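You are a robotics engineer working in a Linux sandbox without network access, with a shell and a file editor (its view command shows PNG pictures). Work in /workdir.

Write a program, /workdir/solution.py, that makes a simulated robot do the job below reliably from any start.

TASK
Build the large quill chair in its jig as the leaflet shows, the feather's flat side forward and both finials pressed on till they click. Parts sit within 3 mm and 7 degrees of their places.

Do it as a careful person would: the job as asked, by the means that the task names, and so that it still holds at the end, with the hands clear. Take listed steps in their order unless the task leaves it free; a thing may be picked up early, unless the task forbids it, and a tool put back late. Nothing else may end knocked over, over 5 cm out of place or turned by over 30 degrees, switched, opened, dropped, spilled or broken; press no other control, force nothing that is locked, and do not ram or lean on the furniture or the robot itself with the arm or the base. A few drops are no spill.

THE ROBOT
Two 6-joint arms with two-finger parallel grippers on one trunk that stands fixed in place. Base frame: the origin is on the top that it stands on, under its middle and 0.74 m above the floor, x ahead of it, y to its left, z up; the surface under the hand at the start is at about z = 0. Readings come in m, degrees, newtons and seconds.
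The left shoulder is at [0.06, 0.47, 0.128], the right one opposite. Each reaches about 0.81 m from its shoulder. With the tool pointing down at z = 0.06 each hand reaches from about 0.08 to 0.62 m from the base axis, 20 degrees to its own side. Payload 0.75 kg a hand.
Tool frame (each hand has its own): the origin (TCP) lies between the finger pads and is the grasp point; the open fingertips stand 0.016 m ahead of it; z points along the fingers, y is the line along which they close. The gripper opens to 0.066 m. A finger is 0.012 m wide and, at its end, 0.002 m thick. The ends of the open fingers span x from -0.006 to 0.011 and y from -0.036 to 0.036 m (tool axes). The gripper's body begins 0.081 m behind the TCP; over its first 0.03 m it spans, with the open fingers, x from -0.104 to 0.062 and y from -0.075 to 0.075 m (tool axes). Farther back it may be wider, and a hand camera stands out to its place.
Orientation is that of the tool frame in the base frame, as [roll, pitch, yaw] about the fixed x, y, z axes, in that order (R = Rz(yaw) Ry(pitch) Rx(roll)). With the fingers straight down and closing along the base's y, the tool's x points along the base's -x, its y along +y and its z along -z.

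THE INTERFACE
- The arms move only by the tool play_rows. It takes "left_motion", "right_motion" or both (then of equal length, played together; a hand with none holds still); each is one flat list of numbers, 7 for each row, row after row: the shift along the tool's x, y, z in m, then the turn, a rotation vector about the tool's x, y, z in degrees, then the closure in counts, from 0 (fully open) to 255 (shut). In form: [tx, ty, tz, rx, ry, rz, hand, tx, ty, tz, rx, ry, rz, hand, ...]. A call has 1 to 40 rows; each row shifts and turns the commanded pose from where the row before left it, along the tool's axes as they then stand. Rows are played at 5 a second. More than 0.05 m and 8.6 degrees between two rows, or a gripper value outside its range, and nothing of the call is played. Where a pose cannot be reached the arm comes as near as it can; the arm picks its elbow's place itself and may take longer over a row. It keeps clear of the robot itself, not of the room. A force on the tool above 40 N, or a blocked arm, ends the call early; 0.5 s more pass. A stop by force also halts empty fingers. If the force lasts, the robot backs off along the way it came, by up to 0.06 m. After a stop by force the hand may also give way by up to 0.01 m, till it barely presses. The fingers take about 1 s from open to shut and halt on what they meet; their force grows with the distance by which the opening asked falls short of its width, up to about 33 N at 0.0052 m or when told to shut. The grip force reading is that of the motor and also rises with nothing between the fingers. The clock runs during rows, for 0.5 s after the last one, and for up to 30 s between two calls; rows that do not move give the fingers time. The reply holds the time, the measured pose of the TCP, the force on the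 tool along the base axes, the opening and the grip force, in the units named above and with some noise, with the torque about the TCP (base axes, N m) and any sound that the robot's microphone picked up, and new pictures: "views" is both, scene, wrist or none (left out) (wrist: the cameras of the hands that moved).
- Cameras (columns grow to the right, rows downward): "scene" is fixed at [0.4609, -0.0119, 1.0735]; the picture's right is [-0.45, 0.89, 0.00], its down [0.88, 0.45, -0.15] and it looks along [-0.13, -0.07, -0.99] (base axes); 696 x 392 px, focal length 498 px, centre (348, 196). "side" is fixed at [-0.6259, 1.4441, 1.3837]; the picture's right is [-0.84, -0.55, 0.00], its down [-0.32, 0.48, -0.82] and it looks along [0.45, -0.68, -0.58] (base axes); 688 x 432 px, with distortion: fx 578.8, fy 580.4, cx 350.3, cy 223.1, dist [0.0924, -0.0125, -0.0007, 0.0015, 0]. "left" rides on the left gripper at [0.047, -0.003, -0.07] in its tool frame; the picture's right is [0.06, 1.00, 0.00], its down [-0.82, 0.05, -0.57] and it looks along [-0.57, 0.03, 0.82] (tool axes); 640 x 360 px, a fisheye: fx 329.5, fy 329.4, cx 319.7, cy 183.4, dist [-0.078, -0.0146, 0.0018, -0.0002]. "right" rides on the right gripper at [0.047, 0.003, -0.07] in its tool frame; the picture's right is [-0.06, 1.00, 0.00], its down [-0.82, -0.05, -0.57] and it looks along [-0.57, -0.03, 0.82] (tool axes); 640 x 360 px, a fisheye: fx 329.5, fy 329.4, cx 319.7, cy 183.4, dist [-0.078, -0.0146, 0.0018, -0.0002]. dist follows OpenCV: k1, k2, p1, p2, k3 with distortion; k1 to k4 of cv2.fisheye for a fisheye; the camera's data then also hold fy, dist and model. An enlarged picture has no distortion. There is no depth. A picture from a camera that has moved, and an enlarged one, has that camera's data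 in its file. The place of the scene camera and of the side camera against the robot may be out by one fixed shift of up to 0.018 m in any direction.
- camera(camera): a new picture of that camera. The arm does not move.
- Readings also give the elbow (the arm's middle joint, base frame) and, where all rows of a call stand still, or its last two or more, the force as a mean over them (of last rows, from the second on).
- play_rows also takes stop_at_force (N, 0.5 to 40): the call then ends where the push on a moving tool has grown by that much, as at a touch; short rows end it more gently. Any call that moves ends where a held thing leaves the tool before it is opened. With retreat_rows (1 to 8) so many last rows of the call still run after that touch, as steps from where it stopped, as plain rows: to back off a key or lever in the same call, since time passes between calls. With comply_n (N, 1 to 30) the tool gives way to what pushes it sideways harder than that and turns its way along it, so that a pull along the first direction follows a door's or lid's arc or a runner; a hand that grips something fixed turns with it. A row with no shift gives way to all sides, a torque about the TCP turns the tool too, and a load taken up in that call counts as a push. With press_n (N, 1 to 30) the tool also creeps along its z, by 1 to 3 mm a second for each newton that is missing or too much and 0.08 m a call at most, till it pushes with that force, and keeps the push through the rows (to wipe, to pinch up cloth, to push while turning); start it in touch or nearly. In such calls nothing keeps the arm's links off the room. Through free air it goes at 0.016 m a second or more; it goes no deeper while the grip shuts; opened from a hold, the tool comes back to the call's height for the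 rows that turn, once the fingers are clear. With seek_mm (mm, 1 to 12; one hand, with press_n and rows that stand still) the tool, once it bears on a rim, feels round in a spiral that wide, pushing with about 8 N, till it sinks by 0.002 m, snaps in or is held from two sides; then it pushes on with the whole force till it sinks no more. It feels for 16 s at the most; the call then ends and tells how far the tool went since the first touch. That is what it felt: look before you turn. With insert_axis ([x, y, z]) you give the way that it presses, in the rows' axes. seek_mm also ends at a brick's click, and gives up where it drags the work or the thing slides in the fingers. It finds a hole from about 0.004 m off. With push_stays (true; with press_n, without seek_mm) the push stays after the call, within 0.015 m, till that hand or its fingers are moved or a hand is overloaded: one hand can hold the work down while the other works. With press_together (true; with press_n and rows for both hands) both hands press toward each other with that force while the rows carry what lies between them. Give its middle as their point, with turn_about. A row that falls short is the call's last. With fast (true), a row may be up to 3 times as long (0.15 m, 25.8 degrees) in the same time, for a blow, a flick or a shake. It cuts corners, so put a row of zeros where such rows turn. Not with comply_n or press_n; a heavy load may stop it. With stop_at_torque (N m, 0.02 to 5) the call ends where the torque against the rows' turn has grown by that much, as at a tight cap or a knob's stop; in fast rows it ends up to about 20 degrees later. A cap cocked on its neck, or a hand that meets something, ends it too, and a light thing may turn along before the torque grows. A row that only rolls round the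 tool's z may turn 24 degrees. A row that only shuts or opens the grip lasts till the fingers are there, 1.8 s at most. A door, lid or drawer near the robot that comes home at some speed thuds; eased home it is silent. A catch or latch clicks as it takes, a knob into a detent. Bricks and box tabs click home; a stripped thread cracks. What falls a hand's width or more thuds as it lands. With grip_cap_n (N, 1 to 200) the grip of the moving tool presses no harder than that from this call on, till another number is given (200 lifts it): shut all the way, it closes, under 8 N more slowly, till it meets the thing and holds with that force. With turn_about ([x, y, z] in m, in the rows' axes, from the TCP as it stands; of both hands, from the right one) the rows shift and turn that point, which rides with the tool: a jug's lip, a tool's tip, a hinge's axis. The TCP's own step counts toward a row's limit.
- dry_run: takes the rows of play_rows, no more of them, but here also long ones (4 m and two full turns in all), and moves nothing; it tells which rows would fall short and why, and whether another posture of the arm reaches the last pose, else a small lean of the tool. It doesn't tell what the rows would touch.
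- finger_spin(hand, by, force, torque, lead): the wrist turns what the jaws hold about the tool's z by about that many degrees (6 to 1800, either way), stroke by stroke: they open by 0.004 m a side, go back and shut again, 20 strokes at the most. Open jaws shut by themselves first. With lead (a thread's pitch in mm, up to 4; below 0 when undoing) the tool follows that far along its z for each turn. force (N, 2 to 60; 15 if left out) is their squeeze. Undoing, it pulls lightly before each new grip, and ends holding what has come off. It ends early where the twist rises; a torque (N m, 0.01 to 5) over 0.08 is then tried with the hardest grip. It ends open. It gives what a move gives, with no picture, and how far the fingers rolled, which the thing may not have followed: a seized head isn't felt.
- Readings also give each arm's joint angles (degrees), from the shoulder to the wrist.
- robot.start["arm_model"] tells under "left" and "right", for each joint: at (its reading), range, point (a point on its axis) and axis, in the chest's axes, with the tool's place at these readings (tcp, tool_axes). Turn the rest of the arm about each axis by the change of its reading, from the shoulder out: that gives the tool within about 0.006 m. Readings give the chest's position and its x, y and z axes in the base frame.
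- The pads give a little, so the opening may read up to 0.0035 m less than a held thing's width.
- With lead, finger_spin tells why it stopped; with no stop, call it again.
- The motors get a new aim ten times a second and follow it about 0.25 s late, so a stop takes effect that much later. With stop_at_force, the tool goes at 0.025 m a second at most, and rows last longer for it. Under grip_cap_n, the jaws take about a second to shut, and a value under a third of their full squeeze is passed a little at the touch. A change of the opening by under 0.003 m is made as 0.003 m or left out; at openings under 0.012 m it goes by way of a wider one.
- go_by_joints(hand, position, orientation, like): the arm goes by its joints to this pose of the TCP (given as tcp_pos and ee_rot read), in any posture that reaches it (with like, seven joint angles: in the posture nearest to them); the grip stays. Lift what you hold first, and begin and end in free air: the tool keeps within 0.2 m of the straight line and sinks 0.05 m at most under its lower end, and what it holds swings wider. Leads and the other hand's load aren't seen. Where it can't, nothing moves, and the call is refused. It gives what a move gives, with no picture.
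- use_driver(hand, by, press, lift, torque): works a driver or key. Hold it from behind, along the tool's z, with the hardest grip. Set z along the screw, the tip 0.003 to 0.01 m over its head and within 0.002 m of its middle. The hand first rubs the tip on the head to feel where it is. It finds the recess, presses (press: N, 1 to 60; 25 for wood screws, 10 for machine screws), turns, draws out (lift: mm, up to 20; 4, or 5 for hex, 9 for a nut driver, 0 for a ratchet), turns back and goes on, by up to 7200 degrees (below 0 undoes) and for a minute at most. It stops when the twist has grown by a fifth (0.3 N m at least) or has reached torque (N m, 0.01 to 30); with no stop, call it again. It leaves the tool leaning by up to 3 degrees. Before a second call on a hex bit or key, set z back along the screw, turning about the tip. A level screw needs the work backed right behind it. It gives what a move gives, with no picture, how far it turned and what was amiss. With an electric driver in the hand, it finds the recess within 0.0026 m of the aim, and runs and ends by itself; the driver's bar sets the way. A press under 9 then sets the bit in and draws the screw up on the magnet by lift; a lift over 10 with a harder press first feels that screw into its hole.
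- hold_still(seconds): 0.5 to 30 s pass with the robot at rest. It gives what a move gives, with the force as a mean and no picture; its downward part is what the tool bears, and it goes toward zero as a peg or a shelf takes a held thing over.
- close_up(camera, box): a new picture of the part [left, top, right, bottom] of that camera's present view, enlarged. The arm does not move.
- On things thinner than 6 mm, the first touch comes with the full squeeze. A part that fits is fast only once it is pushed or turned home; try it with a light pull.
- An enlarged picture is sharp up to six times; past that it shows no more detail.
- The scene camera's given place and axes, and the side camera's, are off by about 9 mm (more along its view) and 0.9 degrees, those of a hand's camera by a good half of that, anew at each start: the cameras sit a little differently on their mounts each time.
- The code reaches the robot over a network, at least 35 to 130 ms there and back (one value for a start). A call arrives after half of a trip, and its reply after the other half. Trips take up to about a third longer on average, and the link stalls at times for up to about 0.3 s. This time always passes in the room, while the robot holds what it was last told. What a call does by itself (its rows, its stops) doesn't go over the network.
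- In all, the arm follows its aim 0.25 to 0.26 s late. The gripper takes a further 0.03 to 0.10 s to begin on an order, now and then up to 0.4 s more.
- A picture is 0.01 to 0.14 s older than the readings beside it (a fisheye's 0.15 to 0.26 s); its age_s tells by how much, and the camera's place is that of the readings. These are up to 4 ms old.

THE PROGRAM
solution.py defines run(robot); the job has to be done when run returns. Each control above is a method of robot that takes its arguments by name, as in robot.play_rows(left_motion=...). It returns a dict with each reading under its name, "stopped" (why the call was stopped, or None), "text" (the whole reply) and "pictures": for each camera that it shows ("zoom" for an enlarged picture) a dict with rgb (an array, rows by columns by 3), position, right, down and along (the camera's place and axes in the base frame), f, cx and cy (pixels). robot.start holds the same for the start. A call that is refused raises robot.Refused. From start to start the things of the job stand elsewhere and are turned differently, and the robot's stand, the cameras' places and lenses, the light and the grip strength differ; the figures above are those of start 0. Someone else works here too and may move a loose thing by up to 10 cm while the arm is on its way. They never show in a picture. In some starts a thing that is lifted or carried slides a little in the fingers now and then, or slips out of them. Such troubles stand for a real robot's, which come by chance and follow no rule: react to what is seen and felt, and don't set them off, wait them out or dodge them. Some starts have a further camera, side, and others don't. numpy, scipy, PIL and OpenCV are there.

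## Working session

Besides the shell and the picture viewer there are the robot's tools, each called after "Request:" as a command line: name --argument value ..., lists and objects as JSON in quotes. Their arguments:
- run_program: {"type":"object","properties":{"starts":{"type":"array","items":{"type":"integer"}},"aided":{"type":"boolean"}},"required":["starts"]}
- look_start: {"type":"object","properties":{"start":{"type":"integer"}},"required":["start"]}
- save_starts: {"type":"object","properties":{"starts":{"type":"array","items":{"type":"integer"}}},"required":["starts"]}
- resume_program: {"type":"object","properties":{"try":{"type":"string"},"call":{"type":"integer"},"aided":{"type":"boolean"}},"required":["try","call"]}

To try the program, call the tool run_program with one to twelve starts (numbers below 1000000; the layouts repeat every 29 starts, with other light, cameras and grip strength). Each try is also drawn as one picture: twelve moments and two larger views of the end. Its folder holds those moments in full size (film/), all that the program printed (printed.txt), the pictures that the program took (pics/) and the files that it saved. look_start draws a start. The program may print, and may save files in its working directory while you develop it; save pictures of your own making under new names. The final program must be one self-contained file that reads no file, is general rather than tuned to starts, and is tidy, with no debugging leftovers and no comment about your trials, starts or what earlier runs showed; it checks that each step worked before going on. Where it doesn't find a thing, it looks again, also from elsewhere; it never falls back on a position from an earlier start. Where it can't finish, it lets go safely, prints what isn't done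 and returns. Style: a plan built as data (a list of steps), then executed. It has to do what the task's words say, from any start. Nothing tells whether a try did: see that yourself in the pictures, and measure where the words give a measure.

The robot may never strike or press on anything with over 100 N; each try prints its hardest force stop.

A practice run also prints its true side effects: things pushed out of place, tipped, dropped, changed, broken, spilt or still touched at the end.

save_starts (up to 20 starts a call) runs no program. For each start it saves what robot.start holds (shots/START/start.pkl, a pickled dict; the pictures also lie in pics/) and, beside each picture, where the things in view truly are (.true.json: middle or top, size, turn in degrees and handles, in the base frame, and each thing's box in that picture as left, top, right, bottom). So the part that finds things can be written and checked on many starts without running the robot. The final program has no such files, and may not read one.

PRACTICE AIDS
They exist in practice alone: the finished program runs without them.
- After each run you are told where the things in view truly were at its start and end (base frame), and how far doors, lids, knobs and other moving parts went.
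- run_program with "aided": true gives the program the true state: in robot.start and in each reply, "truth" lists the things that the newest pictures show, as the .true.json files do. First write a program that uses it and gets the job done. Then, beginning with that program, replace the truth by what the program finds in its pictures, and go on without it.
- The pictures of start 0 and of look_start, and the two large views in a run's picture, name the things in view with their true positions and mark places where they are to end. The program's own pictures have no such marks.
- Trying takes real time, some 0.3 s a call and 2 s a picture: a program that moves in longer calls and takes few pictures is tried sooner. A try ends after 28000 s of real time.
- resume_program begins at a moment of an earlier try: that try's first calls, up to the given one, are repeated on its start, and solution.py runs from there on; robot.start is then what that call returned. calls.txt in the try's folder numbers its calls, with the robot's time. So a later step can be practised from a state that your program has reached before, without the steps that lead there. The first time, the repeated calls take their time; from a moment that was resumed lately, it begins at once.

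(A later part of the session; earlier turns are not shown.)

```bash
cd /workdir/dev; cat p5_bench.py
```

```text
# ---------------------------------------------------------------- the bench: what is where

# Where each hand's camera looks at first: x, y on its own side, distance, turn and lean.
SURVEY = [(0, 130, 300, 20, 0), (-40, 320, 280, 0, -20), (-60, 390, 300, 20, -20), (130, 320, 280, -15, -20),
          (90, 60, 280, 20, -15), (-20, 130, 190, -30, 25), (0, 180, 200, 60, 5)]


def find_mat(pictures):
    """The mat's pose in the robot's base frame, roughly, from the green area in the pictures."""
    cell = 5.0
    ground = grid(np.arange(0, 800, cell), np.arange(-750, 750, cell), [MAT])
    votes = np.zeros(len(ground), np.float32)
    for picture in pictures:
        view = View(picture)
        uv = view.project(apply(inv(view.given), ground))
        r, g, b = sample(view.smooth, uv[:, None])[:, 0].T + 4
        bright = view.inside(uv) & (r + g + b > np.median(view.grey))
        votes += bright * ((g > 1.06 * r) * (g < 1.75 * r) * 1.0 - 0.6 * (r > 1.15 * g) * (g > 1.2 * b))
    best = (-np.inf,)
    for yaw in np.arange(-20, 21, 1.0) * DEG:
        x, y, _ = np.abs(grid(*[np.arange(-90, 91) * cell] * 2, [0]) @ rot(Z, yaw)).T
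        sheet = ((x < 160) & (y < 400)).reshape(181, 181).astype(np.float32)
        score = cv2.filter2D(votes.reshape(160, 300), -1, sheet, borderType=cv2.BORDER_CONSTANT).ravel()
        score[np.abs(ground[:, 1]) > 300] = -np.inf
        best = max(best, (score.max(), yaw, score.argmax()))
    return flat(*ground[best[2], :2], 0, best[1])


def pointing(point, heading=0.0, lean=0.0):
    """A tool pose whose fingers lean from straight down toward a heading, the camera below them."""
    return pose(point, rot(Z, heading) @ rot(Y, -lean) @ np.diag([-1.0, 1, -1]))


@functools.lru_cache(None)
def hand_balls(width):
    """Balls (centres and radii, in the tool's frame) that cover the hand with a margin."""
    balls = []
    for back in (0, 3, 6, 10, 14, 19, 24, 30, 36, 43, 50, 57, 64):
        a, b, c, d = np.array(finger_section(back))
        ring = np.vstack([np.linspace(a, c, 3 + back // 12), np.linspace(b, d, 3 + back // 12)])
        balls += [np.c_[side, np.full(len(ring), 0.8 + 0.06 * back)] for side in both_fingers(ring, width)]
    for xs, ys, zs, radius in (((-28, -14, 0, 14, 28), np.linspace(-68, 68, 11), (-88, -104), 13),
                               ((-97, -80, -63, -46), (-21, -7, 7, 21), (-88, -104), 13),
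                               ((-85, -55), (0,), (-125,), 30), ((48,), (-8, 8), (-72, -90), 19),
                               ((0,), (0,), (-140, -170, -200), 45)):
        points = grid(xs, ys, zs)
        balls.append(np.c_[points, np.full(len(points), radius)])
    for side in both_fingers(grid((-18, 1, 20), (14, 28), (-55, -70)), width):
        balls.append(np.c_[side, np.full(len(side), 11)])
    return np.vstack(balls)


def hands_apart(*hands):
    """The least distance between two hands, each given by its tool's pose and its opening."""
    a, b = (np.c_[apply(tool, balls[:, :3]), balls[:, 3]]
            for tool, balls in ((tool, hand_balls(2 * round(width / 2))) for tool, width in hands))
    return (cdist(a[:, :3], b[:, :3]) - a[:, 3:] - b[:, 3]).min()


class Bench:
    """The arms, the believed poses of all things, and looking and travelling among them."""

    SLACK = spread((0.1, 0.1, 0.03), 0.2)

    def __init__(self, robot):
        self.robot = robot
        self.arms = [Arm(robot, "left"), Arm(robot, "right")]
        self.mat = Body("mat", board_shape(), np.eye(4))
        self.room = Body("room", room_shape(), np.eye(4))
        self.jig = Part("jig", flat(-35, 0, MAT), spread((1.5, 1.5, 0.05), (0.05, 0.05, 1)))
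        racked = ([("leg", 95, y, MAT) for y in (300, 252, 204, 156)]
                  + [("post", 105, -156, 13), ("post", 105, -268, 13), ("feather", 105, -212, 13)])
        self.parts = [Part(kind, flat(*at), spread(0.3, 0.5)) for kind, *at in racked]
        self.album = []
        self.parts += [Part(kind) for kind in ("stretcher", "seat", "pad", "rail", "crest", "finial", "finial")]

    def standing(self):
        """The parts whose places are known and which no hand holds."""
        return [p for p in [self.jig] + self.parts if p.pose is not None and not p.rides]

    def other(self, arm):
        return self.arms[arm is self.arms[0]]

    # ------------------------------------------------------------ moving among things

    def clearance(self, tool, width, load=None, ignore=()):
        """The least distance from the hand, and from a load's points in its frame, to anything else."""
        balls = hand_balls(2 * round(width / 2))
        if load is not None:
            balls = np.vstack([balls, np.c_[load, np.ones(len(load))]])
        points, radii = apply(tool, balls[:, :3]), balls[:, 3]
        least = self.room.shape.gap(points[::2] if points[:, 2].min() > 60 else points)
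        least = (least - (radii[::2] if points[:, 2].min() > 60 else radii)).min()
        low = points[:, 2] - radii < 60
        if low.any():
            least = min(least, (self.mat.shape.gap(points[low]) - radii[low]).min())
        for part in self.standing():
            near = np.linalg.norm(points - part.centre(), axis=1) - radii < part.radius + min(least, 30)
            if near.any() and part not in ignore:
                least = min(least, (part.shape.gap(apply(inv(part.pose), points[near])) - radii[near]).min())
        return least

    def way(self, arm, goal, margin, guesses):
        """Joint angles that lead to the goal with a margin from everything (less near the ends), or None."""
        load = apply(arm.eye @ arm.held.pose, arm.held.hull) if arm.held else None
        other = self.other(arm).tool(), self.other(arm).width

        def room_at(q):
            tool = arm.tool(q)
            room = self.clearance(tool, arm.width, load)
            if norm((tool - other[0])[:3, 3]) < 550:
                room = min(room, hands_apart((tool, arm.width), other) - 25)
            return tool[:3, 3], room

        def clear(a, b):
            count = 2 + int(np.abs(b - a) @ (550, 550, 450, 200, 220, 80) / min(14, margin + 2))
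            for q in np.linspace(a, b, count)[np.argsort(np.abs(np.linspace(-1, 1, count)))]:
                at, room = room_at(q)
                if room < min([margin] + [r - 1.5 + 0.2 * max(0, norm(at - p) - 35) for p, r in ends]):
                    return False
            return True

        def ways_out(q):
            tool = arm.tool(q)
            ways = [arm.reach(lifted(tool, up)) for up in (50, 110, 190)] + [arm.reach(backed(tool, 70))]
            ways += [q - np.array([0, up, 0, 0, -up, 0]) * DEG for up in (12, 25, 40)]
            ways += list(q + RANDOM.normal((0, -22, 5, 0, 10, 0), (8, 10, 14, 10, 14, 10), (guesses, 6)) * DEG)
            return [q] + [w for w in ways if arm.allows(w) and clear(q, w)][:9]

        ends = [room_at(arm.q), room_at(goal)]
        if clear(arm.q, goal):
            return [goal]
        pairs = list(itertools.product(ways_out(arm.q), ways_out(goal)))
        pairs.sort(key=lambda p: norm(p[0] - arm.q) + norm(p[1] - p[0]) + norm(goal - p[1]))
        tucked = np.array([(arm.q[0] + goal[0]) / 2, -0.45, 1.7, 0, 1.3, (arm.q[5] + goal[5]) / 2])
        for way in [[a, b] for a, b in pairs] + [[a, tucked, b] for a, b in pairs]:
            if all(clear(u, v) for u, v in zip(way, way[1:])):
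                return way + [goal]
        return None

    def travel(self, arm, goal):
        """Go to the goal's joint angles by a clear way; the tighter it is, the slower."""
        if not arm.allows(goal):
            raise Trouble(f"the {arm.hand} arm does not reach")
        for margin, guesses, pace in ((16, 0, 30), (16, 25, 30), (9, 25, 14), (5, 25, 7)):
            way = self.way(arm, goal, margin, guesses)
            if way:
                return arm.follow(way, pace)
        raise Trouble(f"no clear way for the {arm.hand} arm")

    def rest_pose(self, arm):
        return arm.solve(pointing(arm.shoulder * (1, 0.95, 0) + (210, 0, 270), -0.1 * arm.side))

    def make_way(self, arm):
        """Send the other arm back to its own side."""
        other = self.other(arm)
        if np.abs(other.q - self.rest_pose(other)).max() > 0.1:
            self.travel(other, self.rest_pose(other))

    def park(self):
        for arm in self.arms:
            try:
                if arm.sights:
                    self.travel(arm, self.rest_pose(arm))
            except Trouble as trouble:
                print(f"Not parked: {trouble}.")

    def gaze(self, arm, point, distance, turn=0.0, lean=0.0):
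        """Bring the camera to look at a point from a distance, near the given turn and lean; False if it can't."""
        out = apply(arm.stand, arm.shoulder)
        heading = np.arctan2(point[1] - out[1], point[0] - out[0]) + turn * DEG
        changes = sorted(grid((0, 25, -25, 50, -50, 90, -90), (0, 10, -10, 20, 30, 45), (0, 40, 90)),
                         key=lambda c: np.abs(c) @ (0.5, 1, 0.7))
        for more_turn, more_lean, back in changes:
            tool = pointing((0, 0, 0), heading + more_turn * DEG, (lean + more_lean) * DEG)
            camera = tool @ arm.eye
            tool[:3, 3] = point - camera[:3, 3] - (distance + back) * camera[:3, :3] @ unit((0, -0.22, 1))
            q = arm.reach(tool)
            if arm.allows(q) and strain(q) < 3 and self.clearance(tool, 66) > 12:
                self.make_way(arm)
                self.travel(arm, q)
                if arm.closure:
                    arm.grip(66)
                return True
        return False

    # ------------------------------------------------------------ looking

    def shoot(self, arm, spots=()):
        """A wide picture and enlarged ones of spots (point, radius)."""
        pictures = [arm.picture()]
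        for point, radius in spots:
            c = apply(inv(arm.camera()), point)
            if c[2] > 20:
                pictures.append(arm.picture(c, int(np.clip(700 * radius / norm(c), 100, 260))))
        views = [View(picture) for picture in pictures]
        for view in views:
            block_fingers(view, arm.eye, arm.width)
        return views

    def look(self, arm, spots=(), doubted=(), touching=False):
        """Take pictures and learn from them where the hand is."""
        for _ in range(2):
            views = self.shoot(arm, spots)
            if self.register(arm, views, doubted, touching):
                break
        return views

    def in_sight(self, view, arm):
        things = []
        for part in self.standing():
            c = apply(inv(view.pose), part.centre())
            if c[2] > -part.radius and np.abs(c[:2]).max() < 0.8 * c[2] + 1.3 * part.radius:
                things.append(part)
        return [self.mat] + things + ([arm.held] if arm.held else [])

    def register(self, arm, views, doubted=(), touching=False):
        """Fit the camera and all things in sight but the doubted ones; learn the arm's errors from it."""
        view = views[0]
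        q = arm.solve(view.given @ inv(arm.mount))
        view.pose, j = arm.predict(q, True)
        view.cov = 2 * (j @ arm.error_cov @ j.T + arm.MISFIT) + touching * spread(2, 0.5)
        bodies = self.in_sight(view, arm)
        used = [b for b in bodies if b not in doubted and not b.rides]
        lost = len(arm.sights) < 5
        if lost:
            view.pose = self.lock_on(view, bodies, used, 0.1 if arm.sights else 0.3)
        guess, info = view.pose, np.linalg.inv(view.cov)
        before = [(part, part.pose, part.cov) for part in used[1:]]
        for part in used[1:]:
            part.cov = part.cov + self.SLACK
        fit(views, bodies, used, used[1:], (14, 9, 6, 4, 3, 2) if touching else (9, 6, 4, 3, 2))
        for part, place, cov in before:
            if part.seen < 15 or part.share() < 0.45:
                part.pose, part.cov = place, cov
        seen, matched = (sum(getattr(b, k) for b in used) for k in ("seen", "matched"))
        if matched > (0.62 if lost else 0.4) * seen + 20:
            if not touching:
                arm.learn(q, view.pose, np.linalg.inv(view.cov) - info, info @ to_twist(inv(guess) @ view.pose))
                arm.last_sight = (q, to_twist(inv(arm.predict(q)) @ view.pose))
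            return True
        for view in views:
            view.pose = arm.camera(q)
        return False

    def lock_on(self, view, bodies, used, angle):
        """The camera's pose while the arm's errors are still little known."""
        cov, best = view.cov, (0, view.pose)
        for shift in ((0, 0, 0), (0, 0, 0), (25, 0, 0), (-25, 0, 0), (0, 25, 0), (0, -25, 0)):
            view.pose = best[1] @ pose(shift)
            for place in [view.pose] + swivel(view, bodies, used, angle):
                view.pose, view.cov = place, spread(25, 4)
                fit([view], bodies, used, [], (14, 11, 8, 5, 3))
                share = sum(b.matched for b in used) / (sum(b.seen for b in used) + 50)
                best = max(best, (share, view.pose), key=lambda b: b[0])
            if best[0] > 0.72:
                break
            angle = 0.12
        view.cov = cov
        return best[1]

    def measure(self, arm, views, part, starts, cov, reach=6):
        """Fit a part from each of several starting poses, the camera fixed, and keep the best fit. Edges are sought
        within the reach (pixels) of the first pose and a little farther from the others."""
        view, results = views[0], []
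        place, certainty = view.pose, view.cov
        bodies = [b for b in self.in_sight(view, arm) if b is not part] + [part]
        for k, start in enumerate(starts):
            part.pose, part.cov, view.cov = start, cov, spread(0.01, 0.002)
            fit(views, bodies, [part], [part], [r for r in (9, 6, 4, 3, 2) if r <= reach + 3 * (k > 0)])
            merit = part.matched - 0.35 * part.seen + 3 * (k == 0)
            results.append((merit, part.pose, part.cov, part.seen, part.matched))
            view.pose = place
        view.cov = certainty
        _, part.pose, part.cov, part.seen, part.matched = max(results, key=lambda r: r[0])
        return part.share()

    def refine(self, arm, views, part, start, cov):
        """Measure a resting part from a starting pose; a poor fit may cling to a shadow, so others are tried."""
        share = self.measure(arm, views, part, [start], cov, 9)
        if share < 0.72:
            middle, steps = pose(part.centre()), np.arange(-4, 4.1, 0.5)
            moves = middle @ from_twists(grid(steps, steps, [0], [0], [0], 0.7 * steps / part.radius)) @ inv(middle)
            share = self.measure(arm, views, part, self.likely(arm, views[-1], part, moves, 1), cov, 3)
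        return share

    def likely(self, arm, view, part, moves, apart):
        """The part's pose, and those few of the moved poses that suit the picture best."""
        bodies = [b for b in self.in_sight(view, arm) if b is not part] + [part]
        p, t, _, _ = view.edges(part, bodies, 5)
        if len(p) < 8:
            return [part.pose]
        places = moves @ part.pose
        thin = slice(None, None, len(p) // 150 + 1)
        scores = rate(view, p[thin], t[thin], places if part.rides else inv(view.pose) @ places, 2)
        where = (places @ np.c_[part.hull[[0, len(part.hull) // 2, -1]], np.ones(3)].T).reshape(len(places), -1)
        return [part.pose] + [places[k] for k in peaks(scores, where, apart, 3)]

    # ------------------------------------------------------------ finding loose parts

    def likeness(self, arm, view, part):
        """How much each pixel has the part's colour; the mat serves as the measure for the light."""
        r, g, b = cv2.split(np.log(cv2.blur(view.smooth, (3, 3)) + 4))
        tones = cv2.merge([r - g, g - b, (r + g + b) / 3])
        c = apply(inv(view.pose), grid(np.arange(-150, 151, 6.0), np.arange(-390, 391, 6.0), [MAT]))
        u, v = view.project(c[view.inside(view.project(c)) & (c[:, 2] > 20)]).astype(int).T
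        mat = tones[v, u][view.blocked[v, u] == 0]
        if len(mat) > 500 or len(mat) > 50 and arm.white is None:
            arm.white = np.median(mat[mat[:, 0] <= np.percentile(mat[:, 0], 50)], 0)
        *looks, leeway = part.colour
        tones = np.minimum(tones - arm.white, (np.inf, BRASS[0][1], np.inf))
        like = np.max([np.exp(-0.5 * (((tones - tone) / leeway) ** 2).sum(2)) for tone in looks], 0)
        taken = view.blocked.copy()
        solids = [grid(*box.T) for box in self.mat.shape.boxes[1:3]]
        solids += [apply(p.pose, p.hull) for p in self.in_sight(view, arm)[1:] if p is not part and not p.rides]
        for points in solids:
            taken |= view.silhouette(apply(inv(view.pose), points))
        return np.where(taken, np.minimum(like, 0.2), like).astype(np.float32)

    def ground(self, part):
        """Points on which a loose part may lie."""
        ground = grid(np.arange(-300, 270, 3.0), np.arange(-560, 560, 3.0), [0])
        ground[(np.abs(ground[:, :2]) < (160, 400)).all(1), 2] = MAT
        ground = ground[self.room.shape.gap(ground + (0, 0, 14)) > -4]
        if part.name in ("stretcher", "seat", "rail", "crest"):
            battens = Shape()
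            battens.boxes = self.mat.shape.boxes[3:]
            ground[battens.gap(ground) < 36, 2] = 16
        for other in self.standing():
            if other is not part:
                near = np.flatnonzero(np.linalg.norm(ground - other.centre(), axis=1) < other.radius + 30)
                taken = other.shape.gap(apply(inv(other.pose), ground[near] + (0, 0, 7))) < 6
                ground = np.delete(ground, near[taken], 0)
        return ground

    def spot(self, arm, views, part, ground):
        """Search the pictures of one look for a loose part; returns how well the best place fits, and that place."""
        view = views[0]
        like, to_cam, found = self.likeness(arm, view, part), inv(view.pose), []
        padded = np.pad(like, 1, constant_values=0.2)

        def colour(points):
            u, v = np.moveaxis(np.clip(view.project(apply(to_cam, points)) + 1.5, 0, view.size + 1).astype(int), -1, 0)
            return padded[v, u].mean(-1)

        c = apply(to_cam, ground)
        ground = ground[view.inside(view.project(c), 5) & (c[:, 2] < 480) & (c[:, 2] > 30)]
        period = 2 * np.pi / (part.turns if part.turns < 24 else 1)
        for yaw in np.linspace(0, period, int(period * max(part.radius, 14) / 5), endpoint=False):
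            lying = flat(0, 0, 0, yaw) @ part.rest
            cores, spots = apply(lying, part.cores), ground
            for count, least in ((4, 0.2), (24, 0.35)):
                spots = spots[colour(spots[:, None] + cores[:count]) > least]
            if not len(spots):
                continue
            places = np.tile(lying, (len(spots), 1, 1))
            places[:, :3, 3] += spots
            for count, keep in ((24, 100), (140, 5)):
                eye = inv(to_cam @ places[0])[:3, 3]
                p, t, _, start, ok = part.shape.outline(eye)
                thin = np.flatnonzero(ok)[::len(p) // (2 * count) + 1]
                thin = thin[~part.shape.hides(start[thin], eye)]
                scores = rate(view, p[thin], t[thin], to_cam @ places, 3)
                scores += 0.15 * colour(part.cores @ places[:, :3, :3].transpose(0, 2, 1) + places[:, None, :3, 3])
                order = np.argsort(-scores)[:keep]
                places, scores = places[order], scores[order]
            found += zip(scores, places)
        if not found:
            return 0, None

        def judge(place):
            if part.name in LYING:
                below = ground[np.linalg.norm((ground - apply(place, part.middle))[:, :2], axis=1).argmin(), 2]
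                place = lifted(place, below + part.rest[2, 3] - place[2, 3])
            else:
                self.measure(arm, views, part, [place], spread((4, 4, 0.3), (0.3, 0.3, 6)), 9)
                place = part.pose
            share = self.measure(arm, views, part, [place], self.lying_doubt(part), 9)
            points = apply(to_cam @ part.pose, part.hull)
            inner, size = view.silhouette(points), max(1, int(1.5 * view.f / max(points[:, 2].mean(), 30)))
            ring = cv2.dilate(inner, np.ones((6 * size + 1,) * 2)) > cv2.dilate(inner, np.ones((2 * size + 1,) * 2))
            contrast = colour(apply(part.pose, part.cores)) - 0.8 * like[ring].sum() / (ring.sum() + 1)
            share *= 0.7 if part.name not in LYING and lean_of(part.pose) > 13 * DEG else 1
            return share * (1 - view.covered(points)) * min(1.0, 2 * max(contrast, 0)) ** 0.5, part.pose

        scores, places = np.array([f[0] for f in found]), np.array([f[1] for f in found])
        where, known = places[:, :3, :3] @ part.middle + places[:, :3, 3], (part.pose, part.cov)
        best = max((judge(places[k]) for k in peaks(scores, where, 8, 3)), key=lambda b: b[0])
        if best[0] > 0.2:
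            middle, count = pose(apply(best[1], part.middle)), {"seat": 4, "finial": 8}.get(part.name, 1)
            turned = [middle @ flat(0, 0, 0, 2 * np.pi * k / count) @ inv(middle) for k in range(count)]
            best = max([best] + [judge(judge(turn @ best[1])[1]) for turn in turned], key=lambda b: b[0])
        part.pose, part.cov = known
        return best

    def lying_doubt(self, part):
        if part.name in ("stretcher", "seat", "rail", "crest", "pad"):
            return spread((4, 4, 4), (4, 4, 6))
        return spread((0.4, 4, 4), (12, 2, 0.1))

    def survey(self):
        """Find the mat, learn each arm's errors and look over the kit."""
        for arm in self.arms:
            arm.jump(self.rest_pose(arm))
        overviews = [self.robot.camera(camera="scene")["pictures"]["scene"]]
        for arm in self.arms:
            pictures = []
            for y, turn in ((300, 0.6), (230, -0.5)):
                arm.follow([arm.solve(pointing((270, y * arm.side, 290), turn * arm.side, -0.2))])
                pictures.append(arm.picture())
            overviews += pictures
            arm.eye, share = sight_fingers([View(p) for p in pictures], arm.mount, arm.width)
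            if share < 0.4:
                raise Trouble(f"the {arm.hand} camera does not make out the fingers")
        stand = inv(find_mat(overviews))
        for arm in self.arms:
            arm.stand = stand
        for arm in self.arms:
            self.scan(arm, 0)
            if len(arm.sights) < 4:
                raise Trouble(f"the {arm.hand} camera does not make out the mat")

    def scan(self, arm, shift):
        """Look over the arm's side of the bench and put the pictures in the album."""
        failed = []
        for x, y, distance, turn, lean in SURVEY:
            point = np.array([x - 60 * shift, (y + 70 * shift) * arm.side, MAT])
            if self.gaze(arm, point, distance, (turn + 35 * shift) * arm.side, lean):
                view, = self.shoot(arm)
                if self.register(arm, [view]):
                    self.album.append((arm, view.picture, view.pose))
                else:
                    failed.append(view)
        self.album += [(arm, view.picture, view.pose) for view in failed if self.register(arm, [view])]


def strain(q):
    """How awkward a posture is."""
    elbow, roll, pitch, spin = q[2:] / DEG
    return ((roll / 70) ** 2 + (spin / 130) ** 2 + (max(0, 72 - elbow) / 22) ** 2 + (max(0, elbow - 140) / 25) ** 2
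            + (max(0, 32 - pitch) / 14) ** 2 + (max(0, pitch - 105) / 14) ** 2)
```

```bash
cd /workdir/dev; sed -n 1,340p p6_job.py
```

```text
# ---------------------------------------------------------------- handling parts

PAD = np.array([2.8, 0, 8])
ATTEMPTS = 8
AJAR, EDGE = 6, np.array([-14.5, 0, -18])  # The opening of fingers that only push, and their point that does.
Grasp = collections.namedtuple("Grasp", "arm hold width approach opening twin short cost")
Grasp.__doc__ = """An arm; its tool's pose in the part's frame and the width between the fingers, once shut and on the
way in; the twin of the goal that the part goes to; how far short of it the fingers let go; how awkward it all is."""
Bearing = collections.namedtuple("Bearing", "tool way cost")
Bearing.__doc__ = """How a hand holds the chair down: its tool's pose, the way out and how awkward it is."""
# Ways in where room is tight: the hand comes askew (closing squares the part) or less wide open (mm to spare).
KNACKS = [(np.eye(3), 13), (np.eye(3), 7)] + [
    (rot(axis, side * angle * DEG), spare) for axis, angle, spare in ((Y, 8, 10), (X, 8, 10), (Z, 20, 14), (Z, 45, 22))
    for side in (1, -1)]


def settled(place):
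    """A pose made upright if it leans by less than pictures can tell."""
    return flat(*place[:3, 3], yaw_of(place)) if lean_of(place) < 1.8 * DEG else place


def clear_bearings(bearings, top, bottom, margin):
    """Those of the bearings that keep a margin from a hand which goes down from top to bottom."""
    for bearing in bearings:
        pairs = [(bearing.tool, bottom), (bearing.tool, lifted(top, 24))]
        pairs += [(tool, backed(bottom, 35)) for tool in bearing.way]
        if all(hands_apart((a, AJAR), (b, 35)) > margin for a, b in pairs):
            yield bearing


def grip_doubt(hold, shift, turn):
    """The covariance of a part's pose from deviations along and about the gripping pads' axes."""
    j = carry(hold @ pose(PAD))
    return j @ spread(shift, turn) @ j.T


class Builder(Bench):
    """Finds, takes, fits and checks the parts."""

    def __init__(self, robot):
        super().__init__(robot)
        self.done, self.losses = {"jig": self.jig}, 0

    # ------------------------------------------------------------ finding

    def leaf_through(self, part, album):
        """The places at which the pictures seem to show a part, the likeliest first."""
        ground, found = self.ground(part), []
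        for arm, picture, place in album:
            view = View(picture, place)
            block_fingers(view, arm.eye, 66)
            found.append(self.spot(arm, [view], part, ground))
            if found[-1][0] > 0.88:
                break
        return [place for score, place in sorted(found, key=lambda f: -f[0]) if score > 0.42]

    def inspect(self, arm, views, part):
        """Make sure of a loose part's pose from close by; False if it is not about there."""
        if part.name in RODS and lean_of(part.pose) < 20 * DEG:
            return self.measure(arm, views, part, [part.pose], spread((0.5, 0.5, 3), 1.5), 9) > 0.5
        ground = self.ground(part)
        ground = ground[np.linalg.norm((ground - part.centre())[:, :2], axis=1) < 22]
        unmoved = self.measure(arm, views, part, [part.pose], self.lying_doubt(part), 9) ** 2, part.pose
        score, place = max(self.spot(arm, views, part, ground), unmoved, key=lambda f: f[0])
        if score > 0.5:
            self.refine(arm, views, part, place, self.lying_doubt(part))
        return score > 0.5

    def view_closely(self, part, turn=0):
        """Bring a camera near a part's believed place and look at it."""
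        at = part.centre()
        lean = 35 if at[2] > 45 else 0
        for arm in sorted(self.arms, key=lambda a: norm(apply(a.stand, a.shoulder) - at)):
            if not arm.held and self.gaze(arm, at, 125 + 1.2 * part.radius, turn * arm.side, lean):
                return arm, self.look(arm, [(at, part.radius + 12)], [part])
        raise Trouble(f"no camera gets near the {part.name}")

    def find(self, part):
        """Find a loose part: at its believed place, in the last picture, or by looking round again."""
        def places():
            if part.pose is not None:
                yield part.pose
            part.pose = None
            yield from self.leaf_through(part, self.album[-1:])[:1]
            for shift in (0, 1):
                self.album = []
                for arm in self.arms:
                    self.scan(arm, shift)
                yield from self.leaf_through(part, self.album)[:3]

        for place in places():
            part.pose, part.cov = place, self.lying_doubt(part)
            arm, views = self.view_closely(part)
            if self.inspect(arm, views, part):
                return
            self.album.append((arm, views[0].picture, views[0].pose))
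            part.pose = None
        raise Trouble(f"the {part.name} is not to be found")

    # ------------------------------------------------------------ choosing a grasp

    def seating(self, step, height):
        """The part's level pose when its underside is at that height of what it goes on."""
        things = {"mat": self.mat, **self.done}
        at = np.array([apply(settled(things[name].pose), (x, y, height)) for name, x, y in step.onto])
        own, middle = np.array(step.own, float), at.mean(0)
        yaw = wrap(yaw_of(things[step.onto[0][0]].pose), np.pi)
        if len(own) > 1:
            yaw = np.angle(np.sum((at - middle)[:, :2] @ (1, 1j) * (own @ (1, -1j))))
        return flat(*middle, yaw)

    def choose(self, part, mouth, home, knack=KNACKS[0], bearings=None):
        """The best way to take a part and bring it by way of the mouth (None: nowhere) to its home, or None.
        If bearings are given, it has to leave room for one of the other arm's."""
        def approach(place, hold):
            grip = pose(apply(place @ hold, PAD))
            return grip @ pose(r=knack[0]) @ inv(grip) @ place @ hold

        def easiest(arm, place, hold, aim=np.matmul):
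            postures = [arm.solve(inv(arm.stand) @ aim(twin, hold)) for twin in part.twins(place)]
            costs = [strain(q) + 30 * (twin @ hold)[2, 1] ** 2 if arm.allows(q) else np.inf
                     for q, twin in zip(postures, part.twins(place))]
            return [(costs[k], k) for k in np.argsort(costs)[:7] if costs[k] < 14]

        @functools.lru_cache(None)
        def taking(k, twin):
            arm, hold, width = holds[k]
            tool = approach(part.twins(part.pose)[twin], hold)
            if not arm.reaches(tool, backed(tool, 35), lifted(tool, 30)):
                return np.inf
            room = self.clearance(tool, width, ignore=[part])
            for back in (0, 10, 22, 35):
                if room > 0:
                    room = min(room, self.clearance(backed(tool, back), min(66, width + knack[1])) - back / 15)
            return 2 * np.exp(-room / 2) if room > 0 else np.inf

        @functools.lru_cache(None)
        def fitting(k, twin):
            if mouth is None:
                return 0, 0
            arm, hold, width = holds[k]
            top, bottom = (part.twins(place)[twin] @ hold for place in (mouth, home))
            depth = norm(top[:3, 3] - bottom[:3, 3])
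            for short in np.arange(0, max(0.6 * depth, 3) if depth > 30 or part.name == "pad" else 1, 2 + depth // 25):
                tool = lifted(bottom, short)
                if not arm.reaches(tool, backed(tool, 35), lifted(top, 24)):
                    continue
                way = (tool, lifted(tool, (depth - short) / 2), lifted(top, 10), backed(tool, 15), backed(tool, 35))
                room = min(self.clearance(t, min(66, width + 8), ignore=[part]) for t in way)
                if room > 0.5 and (not bearings or any(clear_bearings(bearings[self.other(arm)], top, bottom, 30))):
                    return 3 * np.exp(-room / 3) + short / 15, short
            return np.inf, 0

        holds, options = [], []
        for arm, (point, angle, width, leans, drawback, *roll) in itertools.product(self.arms, part.handles):
            for lean in leans:
                hold = pointing(point, angle * DEG, lean * DEG) @ flat(0, 0, 0, sum(roll) * DEG)
                picks = easiest(arm, part.pose, hold @ pose(-PAD), approach)
                places = easiest(arm, mouth, hold @ pose(-PAD)) if picks and mouth is not None else [(0, 0)]
                for deep in (8,) if part.name in RODS and lean_of(part.pose) < 1 else (8, 6, 4.5, 3.5):
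                    shifted = hold @ pose(-PAD - (0, 0, 8 - deep))
                    foot = apply(inv(shifted @ arm.eye), (0, 0, 0))
                    blind = max(0, np.arctan2(abs(foot[1]), foot[2]) / DEG - 24) / 3 if part.turns == 24 else 0
                    holds.append((arm, shifted, width))
                    base = drawback + 0.25 * (8 - deep) + blind + (lean / 45) ** 2 + RANDOM.uniform(0, 3 * part.mishaps)
                    options += [(base + a + 1.5 * b, len(holds) - 1, i, j) for a, i in picks for b, j in places
                                if i == j or not part.mounted]
        best = (np.inf,)
        for base, k, i, j in sorted(options):
            if base > best[0]:
                break
            if taking(k, i) < np.inf:
                best = min(best, (base + taking(k, i) + fitting(k, j)[0], k, i, j))
        if best[0] == np.inf:
            return None
        cost, k, i, j = best
        arm, hold, width = holds[k]
        hold = part.twins(np.eye(4))[i] @ hold
        return Grasp(arm, hold, width, inv(part.pose) @ approach(part.pose, hold), min(66, width + knack[1]),
                     (j - i) % part.turns, fitting(k, j)[1], cost)

    def route(self, step, part):
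        """A grasp that takes the part home, or one and a place to lay it from where that is much easier."""
        mouth, home, bearings = self.seating(step, step.gates[0]), self.seating(step, step.home), self.bearings(step)
        lying, places = part.pose, list(itertools.islice(self.free_places(part), 30))

        @functools.lru_cache(None)
        def handy(k):
            part.pose = places[k]
            onward = self.choose(part, mouth, home, bearings=bearings)
            part.pose = lying
            return onward and onward.cost < 8

        for knack in KNACKS:
            direct = self.choose(part, mouth, home, knack, bearings)
            if direct and (direct.cost < 11 or part.name in RODS):
                return direct, None
            if not direct and not self.choose(part, None, None, knack):
                continue
            for k, place in enumerate(places):
                grasp = handy(k) and self.choose(part, lifted(place, 5), place, knack)
                if grasp and (not direct or grasp.cost < direct.cost + 2):
                    return grasp, part.twins(place)[grasp.twin]
            if direct:
                return direct, None
        raise Trouble(f"there is no way to take the {part.name}")

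    def free_places(self, part):
        """Poses in which a part could lie on the mat, clear of all else; those near the jig's front first."""
        spots = grid(np.arange(-135, 61, 32.5), np.arange(-360, 361, 30), [MAT])
        fixtures = Shape()
        fixtures.boxes = self.mat.shape.boxes[1:]
        others = [(fixtures, np.eye(4))] + [(p.shape, inv(p.pose)) for p in self.standing() if p is not part]
        turns = np.arange(0, 360 / (part.turns if part.turns < 24 else 1), 45) * DEG
        while len(spots):
            spot = spots[np.argmin(np.hypot(spots[:, 0] + 100, np.abs(spots[:, 1]) - 170))]
            places = [flat(*spot, turn) @ part.rest for turn in turns]
            places = [p for p in places if min(s.gap(apply(back @ p, part.hull)).min() for s, back in others) > 12]
            yield from places
            spots = spots[np.linalg.norm(spots - spot, axis=1) > (70 if places else 1)]

    # ------------------------------------------------------------ taking and laying down

    def grab(self, part, grasp):
        """Close the fingers on a part and measure how it sits in them."""
        arm, hold = grasp.arm, grasp.hold
        self.make_way(arm)
        arm.grip(grasp.opening)
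        self.travel(arm, arm.reach(backed(part.pose @ grasp.approach, 35)))
        views = self.look(arm, [(part.centre(), part.radius)], [part])
        believed = part.pose
        if self.refine(arm, views, part, part.pose, part.cov + spread((0.5, 0.5, 0.1), 1)) < 0.45:
            part.pose = believed
            raise Trouble(f"the {part.name} is not where it was")
        if part.turns == 24:
            m = believed[:3, :3].T @ part.pose[:3, :3]
            part.pose = part.pose @ flat(0, 0, 0, np.arctan2(m[0, 1] - m[1, 0], m[0, 0] + m[1, 1]))
        tool = part.pose @ grasp.approach
        arm.creep(backed(tool, 16) if part.name in RODS else lifted(tool, 16), 5)
        arm.settle(lifted(tool, 0.5), PAD, 1.4, 1.6)
        arm.grip(0)
        arm.play([arm.order] * 2)
        if not -5 < arm.width - grasp.width < 2.5:
            raise Trouble(f"the fingers close to {arm.width:.0f} mm on the {part.name}")
        views = self.look(arm, [(part.centre(), part.radius)], [part], touching=True)
        tool = views[0].pose @ inv(arm.eye)
        off = to_twist(inv(tool @ pose(PAD)) @ part.pose @ hold @ pose(PAD)) * (0, 1, 0, 1, 0, 1)
        squared = tool @ pose(PAD) @ from_twist(-off) @ inv(tool @ pose(PAD)) @ part.pose
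        self.measure(arm, views, part, [squared], grip_doubt(hold, (0.4, 1, 0.4), (1, 0.6, 1)), 9)
        part.anchor = part.pose = inv(views[0].pose) @ part.pose
        part.rides, part.mounted, arm.held = True, False, part

    def check_hold(self, arm, views):
        """Measure how the held part sits in the fingers: it may have slid between the pads, rolled or swung round."""
        part, pad, fits = arm.held, inv(arm.eye) @ pose(PAD), []
        far, near, rolls = np.arange(-12, 12.1), np.arange(-4, 4.1, 2), np.arange(-4, 5) * min(5 * DEG, 2 / part.radius)

        def moves(*ranges):
            return pad @ from_twists(grid(*ranges)) @ inv(pad)

        def searches():
            part.pose, swings = part.anchor, np.arange(-20, 21, 2) * DEG
            yield self.likely(arm, views[0], part, moves(far, [0], far, [0], swings, [0]), 2), (0.7, 1.5, 0.7)
            yield self.likely(arm, views[0], part, moves(near, [0], near, rolls, rolls, rolls), 2), 4
            if max(share for share, _ in fits) < 0.5:
                yield moves([0], [0], [0], [0], 4 * swings, [0]) @ part.anchor, (1, 5, 1)

        for starts, turn in searches():
            share = self.measure(arm, views, part, starts, grip_doubt(inv(arm.eye @ part.anchor), 0.5, turn))
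            fits.append((share, part.pose))
            if share > 0.66:
                break
        share, part.pose = max(fits, key=lambda f: f[0])
        if arm.width < 3 or share < 0.4:
            part.pose = part.anchor
            raise Trouble(f"the {part.name} is not seen in the fingers")
        if share > 0.55 and np.abs(apply(part.pose, part.hull) - apply(part.anchor, part.hull)).max() > 2.5:
            part.anchor = part.pose

    def let_go(self, arm, place):
        """Open the fingers and draw them back from the part, which is then believed to be at the place."""
        part, tool = arm.held, arm.tool()
        widths = [min(66, arm.width + spare) for spare in (22, 15, 9)]
        rooms = [min(self.clearance(backed(tool, back), width) for back in (0, 12, 24, 35)) for width in widths]
        arm.grip(next(width for width, room in zip(widths, rooms) if room > min(5, rooms[-1] - 0.5)))
        arm.play([arm.order])
        part.pose, part.rides, arm.held = place, False, None
        self.back_off(arm)

    def back_off(self, arm):
        tool = arm.tool()
        goals = (backed(tool, distance) for distance in (35, 20))
        arm.creep(next(filter(arm.reaches, goals), tool), 6, free=False)

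    def lay_down(self, arm, place):
        part = arm.held
        self.travel(arm, arm.reach(lifted(place, 20) @ inv(arm.eye @ part.pose)))
        self.check_hold(arm, self.look(arm))
        for height in (9, 0):
            arm.creep(lifted(place, height) @ inv(arm.eye @ part.pose), free=height > 0)
        self.let_go(arm, place)

    def fetch(self, step, part):
        """Take a part so that it can be fitted; if it lies too awkwardly for that, lay it better first."""
        for _ in range(3):
            if part.name not in RODS or part.strayed:
                self.find(part)
            part.strayed = True
            grasp, place = self.route(step, part)
            part.origin = part.pose
            self.grab(part, grasp)
            grasp.arm.glide(lifted(grasp.arm.tool(), 30), pace=8, free=False)
            if place is None:
                return grasp
            self.lay_down(grasp.arm, place)
        raise Trouble(f"the {part.name} does not come to lie well")

    def regrip(self, step, part):
        """Take hold of a part that rests on the chair but is not home."""
        mouth, home, bearings = self.seating(step, step.gates[0]), self.seating(step, step.home), self.bearings(step)
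        for knack in KNACKS[:2]:
            grasp = self.choose(part, mouth, home, knack, bearings)
            if grasp:
                self.grab(part, grasp)
                return grasp
        raise Trouble(f"there is no way to take the {part.name} on the chair")

    # ------------------------------------------------------------ holding the chair down

    def bearings(self, step):
        """For each arm, the ways in which it can hold the chair down during a step; None if the step needs none.
        It bears with the fingers' edges, the tips turned a little up, since these are thin and dig in."""
        if not step.steadied:
            return None
        name, spot, _ = step.steadied
        point, found = apply(self.done[name].pose, spot), {arm: [] for arm in self.arms}
        for arm, turn in itertools.product(self.arms, range(-52, 53, 4)):
            out = point - apply(arm.stand, arm.shoulder)
            heading = np.arctan2(out[1], out[0]) + turn * DEG
            tool = pointing(point, heading, 74 * DEG) @ flat(0, 0, 0, np.pi) @ pose(-EDGE)
```

```bash
cd /workdir/dev; sed -n 341,661p p6_job.py
```

```text
            way = [backed(lifted(tool, 18), back) for back in (0, 30, 60, 90)]
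            if arm.reaches(tool, *way):
                room = min(self.clearance(t, AJAR) for t in way)
                if room > 8 and self.clearance(tool, AJAR, ignore=[self.done[name]]) > 3:
                    found[arm].append(Bearing(tool, way, strain(arm.reach(tool)) + 20 / room))
        return found

    def steady(self, fitting):
        """Hold the chair down with the free hand, so that a hard push on a post cannot tip the seat."""
        step, arm = fitting.step, self.other(fitting.arm)
        top, bottom = fitting.tool(step.gates[0]), fitting.tool(step.home)
        bearing = min(clear_bearings(self.bearings(step)[arm], top, bottom, 22), default=None,
                      key=lambda b: b.cost + 100 / hands_apart((b.tool, AJAR), (bottom, 35)))
        if not bearing:
            raise Trouble("there is no way to hold the chair down")
        name, spot, force = step.steadied
        before = apply(self.done[name].pose, spot)
        arm.grip(AJAR)
        self.travel(arm, arm.reach(bearing.way[0]))
        self.look(arm)
        tool, arm.steadies = pose(apply(self.done[name].pose, spot) - before) @ bearing.tool, True
        arm.settle(lifted(tool, 9), EDGE, 2, 3)
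        arm.press(tool, EDGE, force)
        self.loosen(1.5, 1)
        miss = apply(arm.tool(), EDGE) - apply(tool, EDGE)
        if norm(miss[:2]) > 9 or not -7 < miss[2] < 6:
            raise Trouble(f"the {arm.hand} hand does not bear on the {name}")

    def stop_steadying(self):
        for arm in self.arms:
            if arm.steadies:
                arm.steadies = False
                arm.glide(lifted(arm.tool(), 18), pace=4, free=False)
                arm.glide(backed(arm.tool(), 90), pace=10)
                self.loosen(1.5, 1)

    def loosen(self, shift, turn):
        """Allow that the parts of the chair may have moved a little."""
        for part in self.done.values():
            part.cov = part.cov + spread((shift, shift, shift / 6), turn)

    # ------------------------------------------------------------ after a mishap

    def off_mouth(self, step, arm):
        """How far the held part is beside, and how far above, the mouth of its place."""
        off = (arm.camera() @ arm.held.pose - self.seating(step, step.gates[0]))[:3, 3]
        return norm(off[:2]), off[2]

    def put_back(self, step, arm):
        """Return the held part to where it was taken from, or to a free place."""
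        part = arm.held
        if part.name in RODS and lean_of(part.origin) < 20 * DEG:
            x, y, z = part.origin[:3, 3]
            top = next(box[1, 2] for box in self.mat.shape.boxes[1:3] if box[0, 1] * y > 0)
            Fitting(self, Step("rack", part.name, [("mat", x, y)], MIDDLE, [top], z), arm).run()
            part.mounted = False
            return
        for place in itertools.chain([part.origin], itertools.islice(self.free_places(part), 20)):
            for twin in part.twins(place):
                tool = twin @ inv(arm.eye @ part.pose)
                if arm.reaches(tool, lifted(tool, 20)) and self.clearance(tool, arm.width + 9) > 0:
                    return self.lay_down(arm, twin)
        raise Trouble(f"there is no place to lay the {part.name}")

    def set_down(self, step, arm):
        """Lower the held part onto the mat just as it hangs."""
        part = arm.held
        hanging = pose(r=(arm.camera() @ part.pose)[:3, :3])
        points = apply(hanging, part.hull)
        for place in itertools.islice(self.free_places(part), 0, 160, 4):
            place = pose((*(apply(place, part.middle) - points.mean(0))[:2], MAT + 1 - points[:, 2].min())) @ hanging
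            tool = place @ inv(arm.eye @ part.pose)
            if arm.reaches(tool, lifted(tool, 20)) and self.clearance(tool, arm.width + 9) > 0:
                self.travel(arm, arm.reach(lifted(tool, 20)))
                arm.creep(tool, free=False)
                return self.let_go(arm, place)
        raise Trouble(f"there is no place to set the {part.name} down")

    def release(self, step, arm):
        """Open the fingers where they are."""
        arm.held.mounted = self.off_mouth(step, arm)[0] < 30
        self.let_go(arm, arm.camera() @ arm.held.pose)

    def open_up(self, step, arm):
        """Draw an empty hand back from what it is near."""
        if self.clearance(arm.tool(), arm.width) < 12 or arm.closure == 255:
            arm.grip(min(66, arm.width + 12 * (arm.closure == 255)))
            self.back_off(arm)

    def draw_off(self, step, arm):
        """Lift the held part clear of its place; False if it is gone, threaded on or clicked home."""
        arm.play([arm.order] * 4)
        beside, above = self.off_mouth(step, arm)
        if arm.width < 3 or beside < 8 and above < -2 and (arm.snapped or not step.clicks):
            return False
        if beside < 20 and above < 10:
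            arm.glide(lifted(arm.tool(), 16 - above), pace=4, free=False)
        return True

    def recover(self, step):
        """Leave both hands empty and clear."""
        for arm in [arm for arm in self.arms if not arm.steadies]:
            for remedy in (self.put_back, self.set_down, self.release, self.open_up):
                try:
                    due = bool(arm.held) != (remedy == self.open_up)
                    if due and (remedy in (self.release, self.open_up) or self.draw_off(step, arm)):
                        remedy(step, arm)
                except Trouble as trouble:
                    print(f"{step.name}: {trouble}")
        self.stop_steadying()

    # ------------------------------------------------------------ checking and building

    def is_home(self, step, part):
        """Whether the part is believed to be in its place. A finial makes the chair top-heavy, so from the
        first one on, only a misfit near the limit is worth touching."""
        shift, lean, turn = (2.8, 6, 6) if any(p.clicked for p in self.parts) else (2.3, 4, 3.5)
        off = inv(self.seating(step, step.home)) @ part.pose
        turned = abs(wrap(yaw_of(off), 2 * np.pi / part.turns)) if part.turns < 24 else 0
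        unclicked = step.clicks and not part.clicked and off[2, 3] > 0.7
        return norm(off[:3, 3]) < shift and lean_of(off) < lean * DEG and turned < turn * DEG and not unclicked

    def sits(self, step, part, near=None):
        """Look whether a mounted part is home: with the arm that is near it, or else from elsewhere.
        The feather's turn shows only from the side. A part that is not seen there counts as loose again."""
        self.loosen(0.3, (0.2, 0.2, 0.5))
        swivels = part.name == "feather"
        moves = from_twists(grid([0], [0], np.arange(-6, step.gates[0] - step.home + 3, 0.7), [0], [0],
                                 np.arange(-24, 25, 4) * DEG if swivels else [0]))
        for turn in (0, 15, -15) if swivels else (None, 40, -10) if near else (0, 40, -30):
            part.pose = self.seating(step, step.home)
            if turn is None:
                arm, views = near, self.look(near, [(part.centre(), part.radius)], [part])
            else:
                arm, views = self.view_closely(part, turn)
            part.pose = home = self.seating(step, step.home)
            starts = self.likely(arm, views[0], part, home @ moves @ inv(home), 1.5)
            share = self.measure(arm, views, part, starts, spread((0.3, 0.3, 2), (1.5, 1.5, 8 if swivels else 1.5)))
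            if share > 0.45 and part.cov[5, 5] < (2 * DEG) ** 2:
                return self.is_home(step, part)
        part.mounted, part.pose = False, None
        return False

    def review(self, plan):
        """Look the chair over from both sides; the steps whose parts have left their places are no longer done.
        A part is taken to be in place as long as a later one that rests on it, or shuts it in, is."""
        steps, evidence = [step for step in plan if step.name in self.done], collections.Counter()
        low, middle, high = apply(self.jig.pose, [(0, 0, 65), (20, 0, 125), (42, 0, 175)])
        for arm in self.arms if steps else ():
            self.loosen(0.6, 0.6)
            if self.gaze(arm, middle, 270, -15 * arm.side, 30):
                self.look(arm, [(low, 65), (high, 65)])
                for name, part in self.done.items():
                    evidence[name] += part.matched - 0.3 * part.seen
        kept, lost = [], []
        for step in reversed(steps):
            part = self.done[step.name]
            shut_in = any(later.onto == step.onto or step.name in [name for name, _, _ in later.onto] for later in kept)
            plain = part.name != "feather" and evidence[step.name] > -8 and self.is_home(step, part)
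            if shut_in or plain or self.sits(step, part):
                kept.append(step)
            else:
                lost.append(step)
                del self.done[step.name]
        self.losses += len(lost)
        if self.losses > 2:
            raise Trouble("the chair has come apart")
        return lost

    def perform(self, step, part):
        """Fetch a part, or take hold of it again on the chair, and fit it; True if it is then seen to be home."""
        if part.mounted and self.sits(step, part):
            return True
        grasp = self.regrip(step, part) if part.mounted else self.fetch(step, part)
        fitting = Fitting(self, step, grasp.arm, grasp.twin, grasp.short)
        if step.steadied:
            self.steady(fitting)
        fitting.run()
        self.stop_steadying()
        home = self.sits(step, part, grasp.arm)
        if not part.mounted:
            raise Trouble(f"the {part.name} is not seen in its place")
        return home

    def build(self, plan):
        """Do the first step that is not done, till none is left and the whole chair looks right."""
        while self.undone(plan) or self.review(plan):
            step = self.undone(plan)[0]
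            alike = [s for s in plan if s.kind == step.kind]
            part = [p for p in self.parts if p.name == step.kind][alike.index(step)]
            part.tries += 1
            if part.tries > ATTEMPTS:
                raise Trouble(f"the {step.name} could not be fitted")
            try:
                if self.perform(step, part):
                    self.done[step.name] = part
            except Trouble as trouble:
                print(f"{step.name}: {trouble}")
                part.mishaps += 1
                self.recover(step)
                self.review(plan)

    def undone(self, plan):
        return [step for step in plan if step.name not in self.done]

    def take_stock(self):
        self.survey()
        for part in self.parts:
            if part.pose is None:
                found = self.leaf_through(part, self.album)
                if found:
                    part.pose, part.cov = found[0], self.lying_doubt(part)


class Fitting:
    """Threads a held part through its gates and brings it home. Heights are those of the step."""

    def __init__(self, builder, step, arm, twin=0, short=0):
        self.builder, self.step, self.arm, self.part = builder, step, arm, arm.held
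        self.twin, self.bottom = twin, step.home + short
        self.now, self.tilt = self.height(arm.camera()), 0

    def place(self, height):
        return self.part.twins(self.builder.seating(self.step, height))[self.twin]

    def tool(self, height):
        return self.place(height) @ inv(self.arm.eye @ self.part.pose)

    def foot(self):
        return (self.arm.eye @ self.part.pose)[:3, 3]

    def height(self, camera):
        """The height of the part's highest hole or peg."""
        points = apply(camera @ self.part.pose, [(x, y, 0) for x, y in self.step.own])
        return points[:, 2].max() - self.place(0)[2, 3]

    def look(self, touching=True):
        radius = 18 if self.part.radius < 14 or self.part.name in RODS else 0.8 * self.part.radius
        spot = self.place(min(self.now, self.step.gates[0]))[:3, 3], radius
        views = self.builder.look(self.arm, [spot], touching=touching)
        self.builder.check_hold(self.arm, views)
        if self.step.steadied and not touching:
            target = self.builder.done[self.step.onto[0][0]]
            self.builder.refine(self.arm, views, target, target.pose, spread((2, 2, 0.3), 1))
        self.now, self.tilt = self.height(views[0].pose), lean_of(views[0].pose @ self.part.pose)
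        if self.tilt > 22 * DEG:
            raise Trouble(f"the {self.part.name} has turned in the fingers")

    def creep(self, height, free=False):
        self.arm.creep(self.tool(height), free=free)
        self.now = self.height(self.arm.camera())

    def press(self, height, force, keep=1.0, pace=1.5):
        self.arm.press(self.tool(height), self.foot(), force, keep, pace)
        self.now = self.height(self.arm.camera())

    def passes(self, gate):
        """Try to get through a gate: a loose sleeve by its own way down, a close fit under a light push."""
        loose = len(self.step.gates) > 1
        for force in (0, 0, 5) if loose else (5, 7):
            if force:
                self.press(min(gate - 1.5, self.now), force)
            else:
                self.creep(min(gate, self.now) - 6)
            if gate - self.bottom > 10 or self.step.clicks:
                self.look()
                if self.tilt > 4 * DEG:
                    break
            if self.now < gate - 3.2 or not loose and self.now > gate - 0.7:
                break
        return self.now < gate - 3.2

    def slides_home(self):
        while self.now > self.bottom + 20:
            before = self.now
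            self.creep(before - 16)
            if self.now > before - 9:
                self.press(self.now, 6)
                self.look()
                if self.now > before - 6:
                    return False
        if self.bottom > self.step.home or not self.step.forces:
            self.creep(self.bottom + 2)
            return True
        for force in self.step.forces:
            self.press(max(self.bottom, self.now - 2) if self.step.clicks else self.bottom, force, 1.2 / force, 2.5)
            if not self.arm.snapped:
                self.look()
            if self.arm.snapped if self.step.clicks else self.now < self.bottom + 2.2:
                return True
            if self.tilt > 12 * DEG or self.now < self.bottom - 3:
                return False
        return self.step.clicks

    def run(self):
        arm, gates = self.arm, self.step.gates
        arm.snapped, passed = False, sum(self.now < gate - 3.2 for gate in gates)
        if norm((arm.camera() @ self.part.pose - self.place(self.now))[:2, 3]) > 15:
            self.builder.travel(arm, arm.reach(self.tool(gates[0] + 24)))
            self.creep(gates[0] + 15, free=True)
            passed = 0
        elif not passed:
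            self.creep(gates[0] + 9)
        for attempt in range(1, 13):
            for gate in gates[passed:]:
                if not passed:
                    self.look(touching=False)
                aside = 0.8 if self.part.name == "pad" else 1.3
                arm.settle(self.tool(min(self.now, gate + 5) if passed else gate + 5), self.foot(), aside, 2.5)
                self.now = self.height(arm.camera())
                if not self.passes(gate):
                    break
                passed += 1
            if passed == len(gates) and self.slides_home():
                self.part.mounted, self.part.clicked = True, self.part.clicked or arm.snapped
                return self.builder.let_go(arm, self.place(self.step.home))
            passed = 0 if attempt % 3 == 0 else min(passed, len(gates) - 1)
            self.creep(max(self.now + 4, gates[passed] + 9))
        raise Trouble(f"the {self.part.name} does not go in")
```

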